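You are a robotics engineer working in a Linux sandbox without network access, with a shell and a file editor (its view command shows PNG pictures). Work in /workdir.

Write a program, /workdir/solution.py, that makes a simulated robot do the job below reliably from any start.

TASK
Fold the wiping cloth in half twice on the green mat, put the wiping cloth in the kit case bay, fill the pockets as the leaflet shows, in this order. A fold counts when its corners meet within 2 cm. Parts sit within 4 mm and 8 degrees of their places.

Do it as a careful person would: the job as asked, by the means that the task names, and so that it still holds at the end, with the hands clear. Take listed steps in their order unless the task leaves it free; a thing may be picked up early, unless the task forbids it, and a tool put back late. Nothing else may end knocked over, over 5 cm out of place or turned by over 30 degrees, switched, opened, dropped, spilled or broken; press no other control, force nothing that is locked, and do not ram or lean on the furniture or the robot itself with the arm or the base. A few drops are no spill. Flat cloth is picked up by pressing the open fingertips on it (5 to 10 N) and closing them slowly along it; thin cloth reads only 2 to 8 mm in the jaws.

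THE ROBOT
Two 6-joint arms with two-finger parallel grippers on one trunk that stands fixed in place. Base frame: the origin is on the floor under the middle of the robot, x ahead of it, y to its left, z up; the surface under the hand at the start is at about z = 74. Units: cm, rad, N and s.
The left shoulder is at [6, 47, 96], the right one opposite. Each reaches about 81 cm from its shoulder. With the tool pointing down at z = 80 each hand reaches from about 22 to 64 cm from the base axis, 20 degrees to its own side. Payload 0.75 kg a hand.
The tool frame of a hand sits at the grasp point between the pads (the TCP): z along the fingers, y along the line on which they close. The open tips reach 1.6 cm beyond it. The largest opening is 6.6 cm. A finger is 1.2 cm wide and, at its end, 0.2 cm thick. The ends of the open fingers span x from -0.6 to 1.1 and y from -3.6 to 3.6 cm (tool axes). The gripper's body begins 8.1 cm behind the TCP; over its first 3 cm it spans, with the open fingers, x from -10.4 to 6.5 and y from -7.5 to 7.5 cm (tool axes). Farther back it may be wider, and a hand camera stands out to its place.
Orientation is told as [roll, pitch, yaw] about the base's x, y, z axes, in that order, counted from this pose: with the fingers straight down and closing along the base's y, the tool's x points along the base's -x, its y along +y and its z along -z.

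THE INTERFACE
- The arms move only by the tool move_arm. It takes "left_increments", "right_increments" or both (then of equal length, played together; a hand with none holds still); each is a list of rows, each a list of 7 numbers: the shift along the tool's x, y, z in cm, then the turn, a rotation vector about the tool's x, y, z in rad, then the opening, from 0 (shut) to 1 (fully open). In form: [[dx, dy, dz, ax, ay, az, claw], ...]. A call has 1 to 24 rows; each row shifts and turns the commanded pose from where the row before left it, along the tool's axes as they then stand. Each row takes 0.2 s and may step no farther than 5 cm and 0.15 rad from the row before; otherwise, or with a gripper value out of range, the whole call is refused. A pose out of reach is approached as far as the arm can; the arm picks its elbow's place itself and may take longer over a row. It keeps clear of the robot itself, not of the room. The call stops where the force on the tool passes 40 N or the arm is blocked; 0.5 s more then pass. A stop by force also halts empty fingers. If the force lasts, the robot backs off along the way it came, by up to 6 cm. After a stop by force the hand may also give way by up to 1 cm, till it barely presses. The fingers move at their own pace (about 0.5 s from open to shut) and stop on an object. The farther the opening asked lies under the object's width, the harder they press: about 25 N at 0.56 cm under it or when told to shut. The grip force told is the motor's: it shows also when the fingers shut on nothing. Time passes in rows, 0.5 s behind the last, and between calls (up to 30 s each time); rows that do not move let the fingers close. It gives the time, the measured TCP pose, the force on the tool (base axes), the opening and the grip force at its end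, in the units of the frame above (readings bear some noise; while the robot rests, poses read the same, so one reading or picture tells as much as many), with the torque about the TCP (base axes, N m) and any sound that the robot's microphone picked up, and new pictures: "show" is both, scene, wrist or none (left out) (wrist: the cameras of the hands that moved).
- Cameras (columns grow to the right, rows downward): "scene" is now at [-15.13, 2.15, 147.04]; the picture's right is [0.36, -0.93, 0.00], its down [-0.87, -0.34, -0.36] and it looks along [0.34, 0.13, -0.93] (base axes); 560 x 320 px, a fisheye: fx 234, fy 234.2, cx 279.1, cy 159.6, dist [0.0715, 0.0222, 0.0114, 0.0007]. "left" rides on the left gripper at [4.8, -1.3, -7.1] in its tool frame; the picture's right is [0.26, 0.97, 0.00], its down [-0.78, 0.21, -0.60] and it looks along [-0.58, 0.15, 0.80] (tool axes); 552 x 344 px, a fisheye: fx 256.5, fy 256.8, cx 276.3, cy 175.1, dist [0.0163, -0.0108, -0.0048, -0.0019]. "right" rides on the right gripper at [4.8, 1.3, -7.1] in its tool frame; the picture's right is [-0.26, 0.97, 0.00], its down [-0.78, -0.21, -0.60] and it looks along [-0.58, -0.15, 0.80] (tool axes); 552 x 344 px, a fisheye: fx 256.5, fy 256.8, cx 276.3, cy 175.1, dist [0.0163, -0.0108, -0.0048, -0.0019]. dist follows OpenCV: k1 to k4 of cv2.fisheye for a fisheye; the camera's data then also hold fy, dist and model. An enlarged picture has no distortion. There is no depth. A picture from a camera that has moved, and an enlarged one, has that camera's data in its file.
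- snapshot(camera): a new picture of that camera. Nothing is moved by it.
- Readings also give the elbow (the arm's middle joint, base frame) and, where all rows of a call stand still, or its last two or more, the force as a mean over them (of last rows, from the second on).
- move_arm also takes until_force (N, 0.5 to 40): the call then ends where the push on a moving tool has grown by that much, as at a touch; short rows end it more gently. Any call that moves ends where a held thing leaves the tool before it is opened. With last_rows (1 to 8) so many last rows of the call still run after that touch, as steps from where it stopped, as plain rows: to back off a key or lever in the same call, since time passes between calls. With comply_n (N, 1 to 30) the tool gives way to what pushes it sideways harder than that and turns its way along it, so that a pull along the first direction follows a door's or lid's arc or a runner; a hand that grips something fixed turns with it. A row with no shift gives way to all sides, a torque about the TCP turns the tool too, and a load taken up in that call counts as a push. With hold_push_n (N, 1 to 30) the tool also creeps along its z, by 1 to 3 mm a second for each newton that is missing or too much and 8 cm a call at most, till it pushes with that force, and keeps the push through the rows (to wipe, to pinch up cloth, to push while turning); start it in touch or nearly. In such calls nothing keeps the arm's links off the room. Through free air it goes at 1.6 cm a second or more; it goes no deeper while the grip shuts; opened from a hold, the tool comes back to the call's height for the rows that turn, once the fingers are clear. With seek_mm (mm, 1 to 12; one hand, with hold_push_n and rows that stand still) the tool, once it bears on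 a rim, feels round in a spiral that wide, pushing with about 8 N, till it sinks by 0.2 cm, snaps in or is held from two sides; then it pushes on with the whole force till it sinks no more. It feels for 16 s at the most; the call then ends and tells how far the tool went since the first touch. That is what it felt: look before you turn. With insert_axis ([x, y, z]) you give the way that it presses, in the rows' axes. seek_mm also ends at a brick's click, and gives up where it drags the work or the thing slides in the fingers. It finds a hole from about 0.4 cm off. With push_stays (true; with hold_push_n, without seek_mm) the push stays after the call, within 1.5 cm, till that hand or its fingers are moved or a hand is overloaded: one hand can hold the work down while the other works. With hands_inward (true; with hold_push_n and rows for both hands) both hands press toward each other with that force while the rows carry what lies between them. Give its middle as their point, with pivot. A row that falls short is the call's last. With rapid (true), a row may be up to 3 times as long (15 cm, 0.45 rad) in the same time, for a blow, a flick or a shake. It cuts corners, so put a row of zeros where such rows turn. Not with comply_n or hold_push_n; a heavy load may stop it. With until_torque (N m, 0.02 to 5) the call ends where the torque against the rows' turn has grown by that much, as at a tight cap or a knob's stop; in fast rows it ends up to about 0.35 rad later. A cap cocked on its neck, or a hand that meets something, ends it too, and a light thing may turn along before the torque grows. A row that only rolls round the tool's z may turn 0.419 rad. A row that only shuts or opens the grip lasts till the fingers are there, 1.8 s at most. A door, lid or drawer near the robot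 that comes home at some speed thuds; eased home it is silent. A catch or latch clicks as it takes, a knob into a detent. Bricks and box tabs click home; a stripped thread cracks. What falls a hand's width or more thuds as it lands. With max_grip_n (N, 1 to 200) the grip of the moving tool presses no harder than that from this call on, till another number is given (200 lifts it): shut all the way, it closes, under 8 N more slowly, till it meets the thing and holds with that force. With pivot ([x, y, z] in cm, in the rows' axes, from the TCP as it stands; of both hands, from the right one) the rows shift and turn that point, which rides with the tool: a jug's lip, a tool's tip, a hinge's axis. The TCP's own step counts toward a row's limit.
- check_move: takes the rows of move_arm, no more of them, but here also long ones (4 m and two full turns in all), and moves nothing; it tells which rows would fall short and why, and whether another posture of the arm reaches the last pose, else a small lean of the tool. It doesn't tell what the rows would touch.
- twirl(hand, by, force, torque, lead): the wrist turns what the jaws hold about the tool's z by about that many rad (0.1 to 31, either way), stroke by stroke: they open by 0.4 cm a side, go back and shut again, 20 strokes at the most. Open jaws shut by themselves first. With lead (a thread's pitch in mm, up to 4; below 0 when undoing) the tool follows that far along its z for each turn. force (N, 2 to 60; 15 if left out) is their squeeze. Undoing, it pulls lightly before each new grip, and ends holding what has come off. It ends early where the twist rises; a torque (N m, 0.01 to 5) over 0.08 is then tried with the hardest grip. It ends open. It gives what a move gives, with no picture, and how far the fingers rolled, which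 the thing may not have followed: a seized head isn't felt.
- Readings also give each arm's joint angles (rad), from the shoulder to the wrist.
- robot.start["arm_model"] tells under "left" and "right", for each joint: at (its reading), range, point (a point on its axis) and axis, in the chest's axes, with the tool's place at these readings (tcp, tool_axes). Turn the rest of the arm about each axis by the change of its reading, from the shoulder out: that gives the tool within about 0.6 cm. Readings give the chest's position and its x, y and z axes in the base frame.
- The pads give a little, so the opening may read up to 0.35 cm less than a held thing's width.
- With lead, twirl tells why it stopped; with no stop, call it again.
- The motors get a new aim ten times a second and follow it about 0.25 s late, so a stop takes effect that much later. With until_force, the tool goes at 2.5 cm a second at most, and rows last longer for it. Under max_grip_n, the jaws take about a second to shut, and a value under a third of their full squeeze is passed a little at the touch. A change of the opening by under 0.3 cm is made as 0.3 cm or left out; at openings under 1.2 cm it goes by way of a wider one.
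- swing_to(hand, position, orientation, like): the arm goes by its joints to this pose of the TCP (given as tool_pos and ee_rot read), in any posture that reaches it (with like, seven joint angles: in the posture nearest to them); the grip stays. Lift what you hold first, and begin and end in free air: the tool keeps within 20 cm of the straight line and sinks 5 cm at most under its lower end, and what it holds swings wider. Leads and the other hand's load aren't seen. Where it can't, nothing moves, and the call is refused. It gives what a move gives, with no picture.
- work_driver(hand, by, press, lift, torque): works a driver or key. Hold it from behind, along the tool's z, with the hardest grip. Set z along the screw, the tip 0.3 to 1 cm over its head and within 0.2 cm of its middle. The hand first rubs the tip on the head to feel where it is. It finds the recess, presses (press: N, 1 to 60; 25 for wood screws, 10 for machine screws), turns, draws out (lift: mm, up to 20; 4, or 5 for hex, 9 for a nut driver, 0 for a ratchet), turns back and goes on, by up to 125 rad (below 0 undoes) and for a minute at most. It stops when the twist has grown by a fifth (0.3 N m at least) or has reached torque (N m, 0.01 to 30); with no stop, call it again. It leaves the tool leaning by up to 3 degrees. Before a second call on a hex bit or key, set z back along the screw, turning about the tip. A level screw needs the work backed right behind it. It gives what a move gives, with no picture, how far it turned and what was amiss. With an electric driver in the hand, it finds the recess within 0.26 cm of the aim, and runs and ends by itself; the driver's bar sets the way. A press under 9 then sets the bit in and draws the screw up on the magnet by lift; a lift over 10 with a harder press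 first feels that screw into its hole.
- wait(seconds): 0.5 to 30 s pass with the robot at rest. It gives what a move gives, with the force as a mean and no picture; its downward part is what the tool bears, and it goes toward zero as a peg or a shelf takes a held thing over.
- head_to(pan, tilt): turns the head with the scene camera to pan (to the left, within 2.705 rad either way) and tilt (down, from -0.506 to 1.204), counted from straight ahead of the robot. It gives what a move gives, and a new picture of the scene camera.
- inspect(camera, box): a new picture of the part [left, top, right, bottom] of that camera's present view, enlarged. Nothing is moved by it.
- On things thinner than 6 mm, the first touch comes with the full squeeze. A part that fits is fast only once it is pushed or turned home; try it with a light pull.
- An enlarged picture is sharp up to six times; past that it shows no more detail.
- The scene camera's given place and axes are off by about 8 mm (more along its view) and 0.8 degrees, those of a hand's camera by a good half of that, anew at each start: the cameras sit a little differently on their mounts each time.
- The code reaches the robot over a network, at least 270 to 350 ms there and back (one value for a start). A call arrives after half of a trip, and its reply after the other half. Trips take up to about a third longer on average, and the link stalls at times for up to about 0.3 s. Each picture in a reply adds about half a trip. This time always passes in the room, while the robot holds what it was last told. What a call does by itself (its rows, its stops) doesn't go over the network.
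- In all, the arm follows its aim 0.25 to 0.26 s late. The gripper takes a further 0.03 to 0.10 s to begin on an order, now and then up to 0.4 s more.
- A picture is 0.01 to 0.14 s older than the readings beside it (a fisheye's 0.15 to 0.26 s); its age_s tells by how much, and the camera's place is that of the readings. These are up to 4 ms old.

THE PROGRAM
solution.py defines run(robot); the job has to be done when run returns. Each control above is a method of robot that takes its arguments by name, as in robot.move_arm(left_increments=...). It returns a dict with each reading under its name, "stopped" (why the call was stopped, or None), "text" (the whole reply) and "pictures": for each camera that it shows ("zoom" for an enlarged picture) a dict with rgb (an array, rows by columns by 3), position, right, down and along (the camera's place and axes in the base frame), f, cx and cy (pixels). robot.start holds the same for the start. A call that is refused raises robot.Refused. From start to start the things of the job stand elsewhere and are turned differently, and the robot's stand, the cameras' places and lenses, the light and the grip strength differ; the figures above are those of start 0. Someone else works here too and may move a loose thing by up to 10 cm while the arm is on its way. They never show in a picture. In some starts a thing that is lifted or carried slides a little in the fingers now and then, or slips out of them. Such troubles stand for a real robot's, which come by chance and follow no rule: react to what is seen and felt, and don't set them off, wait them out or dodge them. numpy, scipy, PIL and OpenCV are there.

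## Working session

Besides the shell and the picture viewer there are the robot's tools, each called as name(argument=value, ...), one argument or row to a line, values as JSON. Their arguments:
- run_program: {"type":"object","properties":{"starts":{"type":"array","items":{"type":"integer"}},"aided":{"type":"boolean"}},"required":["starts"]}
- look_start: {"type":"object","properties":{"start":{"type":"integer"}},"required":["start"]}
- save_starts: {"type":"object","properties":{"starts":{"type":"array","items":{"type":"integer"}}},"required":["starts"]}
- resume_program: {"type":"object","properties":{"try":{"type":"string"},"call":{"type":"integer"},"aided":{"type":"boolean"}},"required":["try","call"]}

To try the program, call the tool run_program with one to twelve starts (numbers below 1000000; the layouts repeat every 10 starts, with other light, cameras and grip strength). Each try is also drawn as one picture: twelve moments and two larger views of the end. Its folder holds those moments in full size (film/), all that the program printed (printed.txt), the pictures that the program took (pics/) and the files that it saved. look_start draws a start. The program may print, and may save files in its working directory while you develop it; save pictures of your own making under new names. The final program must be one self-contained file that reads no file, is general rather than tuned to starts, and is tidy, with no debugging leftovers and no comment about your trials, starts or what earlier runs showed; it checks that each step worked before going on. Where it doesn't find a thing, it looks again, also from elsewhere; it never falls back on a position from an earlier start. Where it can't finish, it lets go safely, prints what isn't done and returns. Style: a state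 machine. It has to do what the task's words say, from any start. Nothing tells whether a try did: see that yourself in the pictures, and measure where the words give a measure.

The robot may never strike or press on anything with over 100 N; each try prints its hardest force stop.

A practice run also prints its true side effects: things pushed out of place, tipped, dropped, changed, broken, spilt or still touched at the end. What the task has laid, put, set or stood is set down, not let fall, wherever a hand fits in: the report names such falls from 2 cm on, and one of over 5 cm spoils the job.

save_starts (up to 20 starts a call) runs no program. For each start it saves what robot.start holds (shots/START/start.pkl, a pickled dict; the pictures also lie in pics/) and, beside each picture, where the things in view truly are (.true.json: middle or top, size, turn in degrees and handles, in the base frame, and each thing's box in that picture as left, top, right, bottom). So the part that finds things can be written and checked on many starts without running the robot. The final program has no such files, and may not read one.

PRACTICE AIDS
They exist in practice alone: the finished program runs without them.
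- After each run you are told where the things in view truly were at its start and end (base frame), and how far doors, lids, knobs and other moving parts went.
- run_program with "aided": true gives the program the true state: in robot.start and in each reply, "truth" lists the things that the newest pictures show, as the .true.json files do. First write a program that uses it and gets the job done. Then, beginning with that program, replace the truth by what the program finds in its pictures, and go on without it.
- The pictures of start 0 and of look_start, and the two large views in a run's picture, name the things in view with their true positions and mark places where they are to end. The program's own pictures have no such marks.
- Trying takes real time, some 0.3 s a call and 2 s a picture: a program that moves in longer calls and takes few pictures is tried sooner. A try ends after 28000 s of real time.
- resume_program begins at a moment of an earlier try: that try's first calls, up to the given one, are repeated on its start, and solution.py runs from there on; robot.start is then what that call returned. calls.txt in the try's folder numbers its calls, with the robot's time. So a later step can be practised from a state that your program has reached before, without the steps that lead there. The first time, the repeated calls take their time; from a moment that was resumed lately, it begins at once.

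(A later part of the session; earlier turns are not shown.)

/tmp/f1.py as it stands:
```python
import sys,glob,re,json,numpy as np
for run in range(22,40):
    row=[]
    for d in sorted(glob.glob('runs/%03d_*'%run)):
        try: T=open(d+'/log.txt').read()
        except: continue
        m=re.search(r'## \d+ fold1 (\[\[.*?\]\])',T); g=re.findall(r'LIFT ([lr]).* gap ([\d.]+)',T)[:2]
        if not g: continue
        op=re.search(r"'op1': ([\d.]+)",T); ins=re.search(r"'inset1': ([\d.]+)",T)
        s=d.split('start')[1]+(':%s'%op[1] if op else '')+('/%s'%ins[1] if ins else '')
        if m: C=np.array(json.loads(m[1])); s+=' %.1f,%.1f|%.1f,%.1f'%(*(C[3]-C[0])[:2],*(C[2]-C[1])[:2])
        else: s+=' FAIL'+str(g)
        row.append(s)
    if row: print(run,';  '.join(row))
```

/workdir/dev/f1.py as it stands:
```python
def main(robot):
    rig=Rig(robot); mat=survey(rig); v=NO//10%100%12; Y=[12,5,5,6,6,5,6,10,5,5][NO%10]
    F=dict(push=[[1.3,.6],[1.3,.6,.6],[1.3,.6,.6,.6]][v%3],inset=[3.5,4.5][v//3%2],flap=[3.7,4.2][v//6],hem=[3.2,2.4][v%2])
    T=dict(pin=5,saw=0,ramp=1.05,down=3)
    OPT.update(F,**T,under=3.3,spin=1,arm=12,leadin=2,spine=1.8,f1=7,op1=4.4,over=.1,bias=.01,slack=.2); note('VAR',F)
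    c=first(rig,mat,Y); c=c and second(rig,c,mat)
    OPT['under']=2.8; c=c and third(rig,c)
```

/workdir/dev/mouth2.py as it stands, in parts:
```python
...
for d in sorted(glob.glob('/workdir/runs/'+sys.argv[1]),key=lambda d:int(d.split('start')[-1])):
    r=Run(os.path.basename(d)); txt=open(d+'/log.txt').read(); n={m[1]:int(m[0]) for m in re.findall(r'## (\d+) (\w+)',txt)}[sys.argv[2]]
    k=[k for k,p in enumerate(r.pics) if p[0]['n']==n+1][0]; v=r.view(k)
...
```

```bash
cd /workdir && grep -E "VAR|MOUTH|aimed|FLAP|^target|^late|MISS|!!" runs/043_start*/log.txt | sed 's/runs\/043_//; s/\/log.txt//' | cut -c1-170
```

```text
start1:VAR {'push': [1.3, 0.6], 'inset': 3.5, 'flap': 3.7, 'hem': 3.2}
start1:MISS1 [ 0.3 -0.9] [ 0.1 -0.6]
start1:MISS1 [-0.9 -0.4] [-0.8  0. ] len 31.8 31.7 0.0
start1:MOUTH [1.1 3.3 1.4]
start1:MOUTH [1.8 3.  1.5]
start1:aimed -0.23439795382875983
start1:FLAP shut [ 2.   -0.69 -2.98] [ 2.7  -0.55 -3.31] 0.22 reckoned [3.59 3.41]
start1:FLAP check [ 1.93 -0.58 -2.97] [ 2.63 -0.45 -3.29] 0.22
start1:FLAP lift [ 1.94 -0.59 -2.92] [ 2.54 -0.09 -3.25]
start1:target [ -0.52   0.44 -74.15] moved [1.9  0.56]
start1:late [ -0.27   0.64 -74.15]
start1:tip [-2.25  2.41 76.  ] [2.24 2.31] FLAP [ 2.16  0.21 -2.8 ] [ 2.07  0.72 -3.41]
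start1:MISS2 [[0.2, 0.5, 0.1], [-0.2, -0.2, 0.6], [0.8, -0.8, 0.2], [-0.8, 0.4, 0.2]] pairs [1.  1.2 0.9 2. ] diag [1.4 0.9] xy 2.0 off [ 0.6 -1.   0.2]
start1:MISST [[-0.1, -0.6, 0.1], [0.2, 0.2, 0.6], [-0.9, 0.6, 0.1], [0.9, -0.2, 0.2]] pairs [1.  1.2 1.  2. ] diag [1.5 0.9] xy 2.0 0.05 [ 0.9 -1.1  0. ]
start1:MISS3 [[0.1, -0.3, 0.5], [0.1, 0.3, 1.0], [-1.5, 0.3, 0.6], [1.4, -0.3, 0.7]] pairs [1.3 1.7 0.8 3. ] diag [1.8 1.4] xy 3.0 0.28 case [0. 0. 0.]
start104:VAR {'push': [1.3, 0.6, 0.6], 'inset': 4.5, 'flap': 4.2, 'hem': 3.2}
start104:MISS1 [ 0.4 -1.6] [ 0.5 -0.7]
start104:MISS1 [-1.5 -0.5] [-1.7 -0.2] len 31.3 31.5 -0.03
start104:MOUTH [1.  2.1 0. ]
start104:MOUTH [1.6 2.7 0.4]
start104:MOUTH [2.2 3.3 0.9]
start104:aimed 0.08390055564819454
start104:FLAP shut [ 1.87 -0.51 -3.22] [ 3.46 -0.53 -3.6 ] 0.23 reckoned [3.92 3.34]
start104:FLAP check [ 1.8  -0.55 -3.21] [ 3.3  -0.51 -3.64] 0.23
start104:FLAP lift [ 1.8  -0.54 -3.2 ] [ 3.4  -0.05 -3.7 ]
start104:target [  0.28   0.5  -74.15] moved [ 0.98 -0.53]
start104:late [  0.59   0.73 -74.15]
start104:tip [-2.51  2.5  75.9 ] [2.57 2.24] FLAP [ 1.53  0.16 -2.86] [ 2.3   0.45 -3.21]
start104:MISS2 [[0.7, 0.1, 0.1], [-0.6, 0.2, 0.7], [0.7, -0.2, 0.3], [-0.9, -0.1, 0.2]] pairs [1.6 1.4 1.4 1.6] diag [0.4 0.7] xy 1.6 off [ 0.1 -0.   0.3]
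start113:VAR {'push': [1.3, 0.6, 0.6, 0.6], 'inset': 4.5, 'flap': 4.2, 'hem': 2.4}
start113:MISS1 [ 0.2 -0.7] [ 0.3 -0.6]
start113:MISS1 [-0.8 -0.2] [-0.7 -0.3] len 31.5 31.4 0.0
start113:MOUTH [1.  1.9 0.6]
start113:MOUTH [1.6 2.6 1.1]
start113:MOUTH [2.2 2.8 1.7]
start113:MOUTH [2.8 2.7 1.5]
start113:aimed -0.4005548451304861
start113:FLAP shut [ 1.59 -0.91 -3.36] [ 2.2  -0.58 -3.94] 0.25 reckoned [3.73 3.36]
start113:FLAP check [ 1.49 -0.84 -3.34] [ 2.1  -0.6  -3.86] 0.25
start113:FLAP lift [ 1.46 -0.85 -3.38] [ 2.07 -0.6  -3.9 ]
start113:target [ -1.15   0.25 -74.2 ] moved [ 2.35 -0.05]
start113:late [ -0.85   0.75 -74.2 ]
start113:tip [-2.43  2.39 75.92] [2.38 2.26] FLAP [ 2.79  0.13 -2.72] [ 2.38  0.76 -3.71]
start113:MISS2 [[0.4, 0.3, 0.1], [-0.2, -0.0, 0.6], [0.3, -0.4, 0.4], [-0.4, 0.2, 0.2]] pairs [0.8 0.7 0.8 0.9] diag [0.8 0.5] xy 0.9 off [ 0.1 -0.5  0.3]
start113:MISST [[-0.3, -0.3, 0.1], [0.2, -0.0, 0.6], [-0.4, 0.4, 0.4], [0.5, -0.1, 0.2]] pairs [0.8 0.7 0.8 1. ] diag [0.8 0.5] xy 1.0 0.0 [0.5 0.6 0. ]
start113:MISS3 [[-0.8, -0.4, 0.5], [1.1, 0.5, 1.2], [-0.6, 0.3, 0.9], [0.4, -0.3, 0.7]] pairs [1.2 1.6 2.2 1.1] diag [0.9 1.2] xy 2.1 0.26 case [0. 0. 0.]
start12:VAR {'push': [1.3, 0.6, 0.6], 'inset': 3.5, 'flap': 3.7, 'hem': 2.4}
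start12:MISS1 [ 0.  -0.7] [ 0.2 -0.4]
start12:MISS1 [-0.9 -0.1] [-0.8 -0.2] len 31.6 31.5 -0.01
start12:MOUTH [1.1 2.  0. ]
start12:MOUTH [1.7 2.9 0.7]
start12:MOUTH [2.3 2.9 0.9]
start12:aimed -0.023024886192338886
start12:FLAP shut [ 1.62 -0.26 -2.88] [ 2.42 -0.   -3.41] 0.23 reckoned [3.44 3.42]
start12:FLAP check [ 1.63 -0.25 -2.93] [ 2.33  0.05 -3.38] 0.23
start12:FLAP lift [ 1.5  -0.25 -2.83] [ 2.3   0.13 -3.34]
start12:target [ -0.42   0.24 -74.2 ] moved [ 2.65 -0.08]
start12:late [ -0.47  -0.22 -74.2 ]
start12:tip [-2.06  2.36 75.93] [2.09 2.32] FLAP [ 1.78  0.06 -2.95] [ 1.74  0.36 -3.47]
start12:MISS2 [[0.8, 0.7, 0.1], [-0.7, -0.5, 0.6], [0.0, -0.9, 0.3], [-0.2, 0.7, 0.3]] pairs [1.  0.9 2.  1.6] diag [1.8 1.3] xy 1.9 off [-0.6 -1.4  0.2]
start23:VAR {'push': [1.3, 0.6, 0.6, 0.6], 'inset': 3.5, 'flap': 3.7, 'hem': 3.2}
start23:MISS1 [ 0.5 -0.9] [ 0.1 -0.7]
start23:MISS1 [-0.9 -0.6] [-0.7 -0.1] len 31.5 31.2 0.03
start23:MOUTH [1.1 4.4 0.9]
start23:MOUTH [1.7 3.3 1.9]
start23:MOUTH [2.4 3.3 1.7]
start23:MOUTH [3.  3.3 1.7]
start23:aimed -0.3987454993062639
start23:FLAP shut [-0.4  -0.7  -2.73] [ 2.   -0.43 -3.06] 0.24 reckoned [3.62 3.43]
start23:FLAP check [-0.5  -0.64 -2.65] [ 2.01 -0.4  -2.94] 0.24
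start23:FLAP lift [-0.51 -0.71 -2.65] [ 1.99 -0.44 -2.96]
start23:target [ -1.09   0.38 -74.15] moved [ 3.25 -0.1 ]
start23:late [ -0.75   0.4  -74.15]
start23:tip [-2.39  2.38 75.92] [2.27 2.33] FLAP [ 0.53  0.4  -2.21] [ 2.08  0.19 -2.77]
start23:MISS2 [[0.8, 0.0, 0.1], [-1.2, 0.4, 0.6], [0.5, -0.2, 0.5], [-0.2, -0.3, 0.3]] pairs [1.1 1.8 2.1 0.7] diag [0.5 1.3] xy 2.0 off [-0.6  0.3  0.4]
start23:MISST [[-0.8, -0.1, 0.1], [1.4, -0.3, 0.6], [-0.6, 0.1, 0.5], [0.1, 0.4, 0.3]] pairs [1.  2.  2.3 0.8] diag [0.5 1.5] xy 2.2 0.0 [0.3 0.7 0. ]
start23:MISS3 [[-1.0, -0.2, 0.5], [1.8, 0.1, 1.1], [-0.7, 0.1, 1.0], [-0.0, 0.1, 0.7]] pairs [1.1 2.5 2.9 0.8] diag [0.7 1.8] xy 2.8 0.27 case [0. 0. 0.]
start30:VAR {'push': [1.3, 0.6], 'inset': 4.5, 'flap': 3.7, 'hem': 2.4}
start30:MISS1 [ 0.2 -0.8] [ 0.4 -0.6]
start30:MISS1 [-0.9 -0.3] [-0.8 -0.4] len 31.8 31.7 -0.02
start30:MOUTH [1.2 2.2 0.1]
start30:MOUTH [1.9 4.1 1.3]
start30:aimed -0.33746390998494397
start30:FLAP shut [ 2.23 -0.6  -2.7 ] [ 3.02 -0.42 -3.32] 0.23 reckoned [3.61 3.26]
start30:FLAP check [ 2.16 -0.55 -2.67] [ 2.96 -0.38 -3.29] 0.23
start30:FLAP lift [ 2.03 -0.6  -2.73] [ 2.82 -0.1  -3.43]
start30:target [ -0.5    0.17 -74.15] moved [ 2.78 -0.71]
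start30:late [ -0.19   0.51 -74.15]
start30:   !! 106 move_arm None ['right hand out of reach, approached as far as the arm can: row 1 (row 1: joint 2, 6 at its end (1 is at the shoulder); short by 0.3 cm a
start30:tip [-2.4   2.23 76.67] [2.26 2.16] FLAP [ 2.21  0.04 -2.31] [ 2.2   0.21 -3.05]
start30:MISS2 [[0.4, 0.2, 0.1], [-0.3, 0.2, 0.6], [0.5, -0.3, 0.4], [-0.6, -0.0, 0.2]] pairs [1.  1.  0.9 1.2] diag [0.6 0.5] xy 1.1 off [ 0.2 -0.2  0.3]
start30:MISST [[-0.4, -0.2, 0.1], [0.3, -0.2, 0.6], [-0.6, 0.3, 0.4], [0.6, 0.2, 0.2]] pairs [1.  1.  0.9 1.2] diag [0.6 0.6] xy 1.2 0.03 [ 0.8 -0.5  0. ]
start30:MISS3 [[-0.2, -0.1, 0.5], [0.3, -0.2, 1.0], [-0.9, 0.1, 0.6], [0.7, 0.2, 0.6]] pairs [0.9 1.3 0.7 1.6] diag [0.8 0.6] xy 1.6 0.27 case [0. 0. 0.]
start45:VAR {'push': [1.3, 0.6, 0.6], 'inset': 4.5, 'flap': 3.7, 'hem': 3.2}
start45:MISS1 [ 0.3 -0.5] [ 0.9 -0.4]
start45:MISS1 [-0.7 -0.4] [-0.4 -0.9] len 32.1 31.8 -0.07
start45:MOUTH [1.1 2.5 0.3]
start45:MOUTH [1.7 1.6 0.4]
start45:MOUTH [2.3 1.2 0.4]
start45:aimed 0.03561651989410153
start45:FLAP shut [ 1.7  -1.82 -0.15] [ 2.33 -0.23 -2.97] 0.16 reckoned [3.24 3.33]
start45:FLAP check [ 2.74 -5.12  1.03] [ 2.27 -0.25 -3.01] 0.16
start45:FLAP lift [ 3.73 -5.21  4.75] [ 2.14 -0.21 -2.86]
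start45:target [  0.1   0.3 -74.1] moved [2.41 0.68]
start45:late [  0.47   0.52 -74.1 ]
start45:tip [-1.76  2.49 75.82] [1.89 2.23] FLAP [-13.39 -10.13  11.87] [ 0.49  0.07 -2.6 ]
start45:MISS2 [[3.1, -5.3, 0.1], [-8.1, 16.1, 0.1], [2.5, -5.1, 0.8], [2.5, -5.6, 0.1]] pairs [ 0.7 23.7 24.2  0.9] diag [ 0.9 24.2] xy 24.2 off [-5.6 11.   0.3]
start45:MISST [[1.3, 6.7, 0.1], [-2.1, -18.3, 0.1], [-1.2, 5.2, 0.8], [2.0, 6.5, 0.1]] pairs [ 0.7 23.5 25.2  3.5] diag [ 2.9 25.2] xy 25.2 -0.6 [ 2.5 -2.4  0. ]
start45:   !! 137 move_arm None ['right hand out of reach, approached as far as the arm can: row 10 (row 10: joint 2 at its end (1 is at the shoulder); short by 0.8 cm an
start45:   !! 138 move_arm None ['right hand out of reach, approached as far as the arm can: row 1 (row 1: joint 2 at its end (1 is at the shoulder); short by 0.8 cm and 
start45:   !! 139 move_arm None ['right hand out of reach, approached as far as the arm can: row 3 (row 3: joint 2 at its end (1 is at the shoulder); short by 0.5 cm and 
start45:   !! 140 move_arm None ['right hand out of reach, approached as far as the arm can: row 4 (row 4: joint 2 at its end (1 is at the shoulder); short by 0.4 cm and 
start45:MISS3 [[1.4, 6.7, 0.1], [-2.2, -18.5, 0.1], [-1.1, 5.2, 0.8], [2.0, 6.5, 0.1]] pairs [ 0.6 23.7 25.4  3.4] diag [ 3.  25.3] xy 25.4 0.33 case [-0.1 -1.4  0. ]
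start56:VAR {'push': [1.3, 0.6, 0.6, 0.6], 'inset': 4.5, 'flap': 3.7, 'hem': 2.4}
start56:MISS1 [ 0.2 -0.5] [ 1.3 -0.4]
start56:MISS1 [-0.6 -0.3] [-0.5 -1.2] len 31.6 31.4 -0.05
start56:MOUTH [1.2 5.2 0.1]
start56:MOUTH [1.9 3.7 1.6]
start56:MOUTH [2.5 3.7 1.6]
start56:MOUTH [3.1 3.7 2. ]
start56:aimed 0.05089383794424388
start56:FLAP shut [ 2.55 -0.45 -1.63] [ 2.81 -0.5  -2.94] 0.22 reckoned [3.41 3.28]
start56:FLAP check [ 2.41 -0.5  -1.59] [ 2.78 -0.48 -2.96] 0.22
start56:FLAP lift [ 2.5  -0.42 -1.61] [ 2.77 -0.25 -2.95]
start56:target [ -0.26  -0.11 -74.15] moved [ 2.91 -0.79]
start56:late [ -0.72  -0.46 -74.15]
start56:tip [-1.77  2.27 75.82] [2.06 2.18] FLAP [ 2.47 -0.1  -1.26] [ 2.16  0.38 -2.8 ]
start56:MISS2 [[0.4, 0.4, 0.1], [-0.1, 0.4, 0.8], [0.0, -0.9, 0.6], [-0.3, 0.2, 0.3]] pairs [0.8 1.3 0.9 1.2] diag [1.4 0.6] xy 1.4 off [-0.1 -0.5  0.5]
start67:VAR {'push': [1.3, 0.6], 'inset': 3.5, 'flap': 4.2, 'hem': 3.2}
start67:MISS1 [ 0.1 -0.9] [ 0.2 -0.7]
start67:MISS1 [-0.9 -0.2] [-0.8 -0.2] len 31.5 31.4 -0.01
start67:MOUTH [ 1.2  6.2 -0.1]
start67:MOUTH [ 1.8  6.2 -0.1]
start67:aimed 0.07825530930333666
start67:FLAP shut [ 2.19 -0.85  0.05] [ 2.7  -0.67 -2.94] 0.31 reckoned [3.92 3.45]
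start67:FLAP check [ 2.2  -0.83  0.05] [ 2.71 -0.61 -3.  ] 0.31
start67:FLAP lift [ 2.2  -0.86  0.03] [ 2.68 -0.6  -3.02]
start67:target [ -0.49   0.21 -74.2 ] moved [ 1.74 -1.86]
start67:late [ -0.34   0.05 -74.2 ]
start67:tip [-2.5   2.44 75.79] [2.57 2.35] FLAP [ 2.45 -0.54  0.16] [ 2.55  0.19 -3.02]
start67:MISS2 [[0.6, 0.3, 0.1], [-0.3, 0.5, 2.0], [0.1, -0.8, 0.6], [-0.4, 0.2, 0.3]] pairs [1.  2.  2.1 1.2] diag [1.3 1.7] xy 1.4 off [-0.2 -0.4  1.1]
start67:MISST [[-0.6, -0.4, 0.1], [0.3, -0.4, 2.0], [-0.3, 0.9, 0.6], [0.5, -0.1, 0.3]] pairs [1.1 2.  2.1 1.2] diag [1.4 1.7] xy 1.4 -0.13 [ 0.8 -0.1  0. ]
start67:MISS3 [[-0.5, -0.1, 0.5], [0.6, -0.1, 2.1], [-0.6, 0.6, 0.8], [0.5, -0.5, 0.7]] pairs [1.2 1.9 1.9 1.6] diag [0.8 1.5] xy 1.6 0.26 case [0. 0. 0.]
start78:VAR {'push': [1.3, 0.6, 0.6], 'inset': 3.5, 'flap': 4.2, 'hem': 2.4}
start78:MISS1 [ 0.2 -0.8] [ 0.3 -0.5]
start78:MISS1 [-0.9 -0.3] [-0.9 -0.3] len 31.2 31.2 0.06
start78:MOUTH [1.3 2.6 1.2]
start78:MOUTH [1.9 2.9 2.1]
start78:MOUTH [2.4 2.8 1.7]
start78:aimed 0.018591647141134125
start78:   !! 72 move_arm stopped in row 7 (right hand): the force on the tool passed its limit at 40 N (the readings are from after the stop); the commanded pose is now 
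start78:FLAP shut [ 3.59 -3.41 -2.36] [ 4.4  -3.05 -2.9 ] 0.0 reckoned [4.12 3.53]
start78:FLAP check [ 3.89 -5.33 -0.75] [ 4.81 -4.95 -1.2 ] 0.0
start78:FLAP lift [ 4.75 -5.85  1.8 ] [ 5.89 -5.06  2.8 ]
start89:VAR {'push': [1.3, 0.6, 0.6, 0.6], 'inset': 3.5, 'flap': 4.2, 'hem': 3.2}
start89:MISS1 [ 0.1 -0.6] [ 0.4 -0.4]
start89:MISS1 [-0.7 -0.2] [-0.7 -0.4] len 31.4 31.4 -0.02
start89:MOUTH [1.3 3.1 0.2]
start89:MOUTH [1.8 2.6 1.1]
start89:MOUTH [2.5 2.9 1.4]
start89:MOUTH [3.1 2.8 1.2]
start89:aimed 0.11554011144561076
start89:FLAP shut [ 3.66 -0.62 -2.48] [ 4.25 -0.65 -3.07] 0.22 reckoned [4.19 3.36]
start89:FLAP check [ 3.57 -0.67 -2.5 ] [ 4.17 -0.71 -3.09] 0.22
start89:FLAP lift [ 3.61 -0.57 -2.38] [ 4.2   0.06 -3.05]
start89:target [  0.24   0.47 -74.2 ] moved [ 1.15 -0.07]
start89:late [  0.5    0.67 -74.2 ]
start89:tip [-2.73  2.5  75.95] [2.84 2.26] FLAP [ 2.42 -0.55 -2.38] [ 2.28 -0.2  -3.13]
start89:MISS2 [[0.3, 0.4, 0.1], [-0.0, -0.2, 0.8], [0.3, -0.5, 0.1], [-0.5, 0.4, 0.2]] pairs [0.8 0.9 0.9 1.2] diag [0.9 0.9] xy 1.2 off [ 0.2 -0.7  0.3]
start92:VAR {'push': [1.3, 0.6], 'inset': 4.5, 'flap': 4.2, 'hem': 2.4}
start92:MISS1 [ 0.2 -1. ] [ 0.3 -0.6]
start92:MISS1 [-1.1 -0.3] [-1.2 -0.2] len 31.7 31.8 -0.01
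start92:MOUTH [ 1.1  3.3 -0.1]
start92:MOUTH [ 1.7  1.6 -0.1]
start92:aimed -0.09895397996504737
start92:FLAP shut [ 1.68 -1.07  0.94] [ 2.95 -0.64 -2.74] 0.28 reckoned [4.05 3.19]
start92:FLAP check [ 1.69 -0.99  1.06] [ 2.91 -0.56 -2.73] 0.28
start92:FLAP lift [ 1.69 -1.02  1.04] [ 2.9  -0.24 -2.84]
start92:target [ -0.35   0.59 -74.15] moved [ 1.74 -0.82]
start92:late [ -0.24   0.53 -74.15]
start92:tip [-2.8   2.19 75.97] [2.7  2.09] FLAP [ 1.95 -0.61  0.73] [ 2.01  0.54 -3.28]
start92:MISS2 [[0.7, -0.2, 0.1], [-0.5, 1.2, 2.1], [0.2, -0.8, 0.5], [-0.3, -0.3, 0.3]] pairs [1.  2.7 2.7 0.7] diag [0.8 2.4] xy 2.2 off [-0.3  0.5  1.1]
start92:MISST [[-0.7, 0.1, 0.1], [0.6, -1.2, 2.1], [-0.3, 0.8, 0.5], [0.3, 0.3, 0.3]] pairs [1.1 2.7 2.7 0.8] diag [0.9 2.4] xy 2.2 -0.05 [ 1.1 -0.1  0. ]
start92:MISS3 [[-1.0, -0.1, 0.5], [1.1, -0.5, 2.4], [-0.4, 0.5, 0.9], [0.3, 0.1, 0.7]] pairs [1.3 2.4 2.8 0.9] diag [0.9 1.9] xy 2.1 0.27 case [0. 0. 0.]
```

```bash
cd /workdir && wc -l src/*.py dev/base.py dev/f1.py dev/spy.py && cat src/10_geom.py
```

```text
  136 src/10_geom.py
  201 src/20_arm.py
  144 src/30_mat.py
  378 src/40_cloth.py
   44 dev/base.py
    7 dev/f1.py
   35 dev/spy.py
  945 total
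import copy
from collections import namedtuple

import cv2
import numpy as np
from scipy import ndimage
from scipy.optimize import least_squares
from scipy.spatial.transform import Rotation

# Lengths are in cm and angles in rad. The work frame is the base frame with the table top at TABLE.
TABLE = 74.0
MAT_SIDE = 44.0
AHEAD, LEFT, UP = np.eye(3)
STILL = np.zeros(3)
TOOL_DOWN = np.diag([-1.0, 1.0, -1.0])
FULL_GAP = 6.6
TIP = 1.6


class Trouble(Exception):
    """A step cannot be done."""


# ---------------------------------------------------------------- geometry

Pose = namedtuple("Pose", "p R")


def turn(vector):
    return Rotation.from_rotvec(vector).as_matrix()


def turn_of(matrix):
    return Rotation.from_matrix(matrix).as_rotvec()


def ry(angle):
    c, s = np.cos(angle), np.sin(angle)
    return np.array([[c, 0, s], [0, 1, 0], [-s, 0, c]])


def rz(angle):
    c, s = np.cos(angle), np.sin(angle)
    return np.array([[c, -s, 0], [s, c, 0], [0, 0, 1]])


def norm(vector):
    return np.linalg.norm(vector, axis=-1)


def unit(vector):
    return np.asarray(vector, float) / (norm(vector)[..., None] + 1e-12)


def at(point, z):
    """The point at another height."""
    return np.array([point[0], point[1], z], float)


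def heading(vector):
    return np.arctan2(vector[1], vector[0])


def toward(angle):
    return np.array([np.cos(angle), np.sin(angle), 0.0])


def left_of(direction):
    return np.cross(UP, direction)


def tilt(direction, angle):
    """The turn that swings a downward tool's fingertips toward this level direction."""
    return turn(np.cross(direction, UP) * angle)


def tipped(tip, R):
    """The pose that has its fingertips at this point."""
    return Pose(tip - R[:, 2] * TIP, R)


def raised(pose, height):
    return Pose(pose.p + UP * height, pose.R)


def wrap(angle, period=2 * np.pi):
    return (angle + period / 2) % period - period / 2


class View:
    """A picture with its camera, fisheye or pinhole."""

    def __init__(self, picture):
        self.rgb = np.asarray(picture["rgb"], np.float32)
        u, _, v = np.linalg.svd(np.array([picture["right"], picture["down"], picture["along"]], float).T)
        self.told = self.pose = Pose(np.array(picture["position"], float), u @ v)
        self.focal = np.array([picture["f"], picture.get("fy", picture["f"])], float)
        self.centre = np.array([picture["cx"], picture["cy"]], float)
        self.dist = picture.get("dist")

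    def placed(self, pose):
        other = copy.copy(self)
        other.pose = pose
        return other

    def stretch(self, angle):
        square, k = angle * angle, self.dist
        return 1 + square * (k[0] + square * (k[1] + square * (k[2] + square * k[3])))

    def project(self, points):
        d = (np.asarray(points, float) - self.pose.p) @ self.pose.R
        if self.dist is None:
            return self.centre + self.focal * d[..., :2] / np.maximum(d[..., 2:], 1e-3)
        radius = np.hypot(d[..., 0], d[..., 1]) + 1e-12
        angle = np.minimum(np.arctan2(radius, d[..., 2]), 1.45)
        return self.centre + self.focal * d[..., :2] * (angle * self.stretch(angle) / radius)[..., None]

    def ray(self, pixels):
        m = (np.asarray(pixels, float) - self.centre) / self.focal
        if self.dist is None:
            d = np.concatenate([m, np.ones_like(m[..., :1])], -1)
        else:
            angle = bent = norm(m) + 1e-12
            for _ in range(12):
                angle = bent / self.stretch(np.minimum(angle, 1.45))
            d = np.concatenate([m * (np.sin(angle) / bent)[..., None], np.cos(angle)[..., None]], -1)
        return unit(d) @ self.pose.R.T

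    def hit(self, pixels, z):
        """Where the rays of these pixels meet the level z."""
        d = self.ray(pixels)
        return self.pose.p + d * (z - self.pose.p[2]) / np.minimum(d[..., 2:], -1e-3)


def sample(image, pixels, outside=0.0):
    return ndimage.map_coordinates(image, [pixels[..., 1], pixels[..., 0]], order=1, cval=outside)
```

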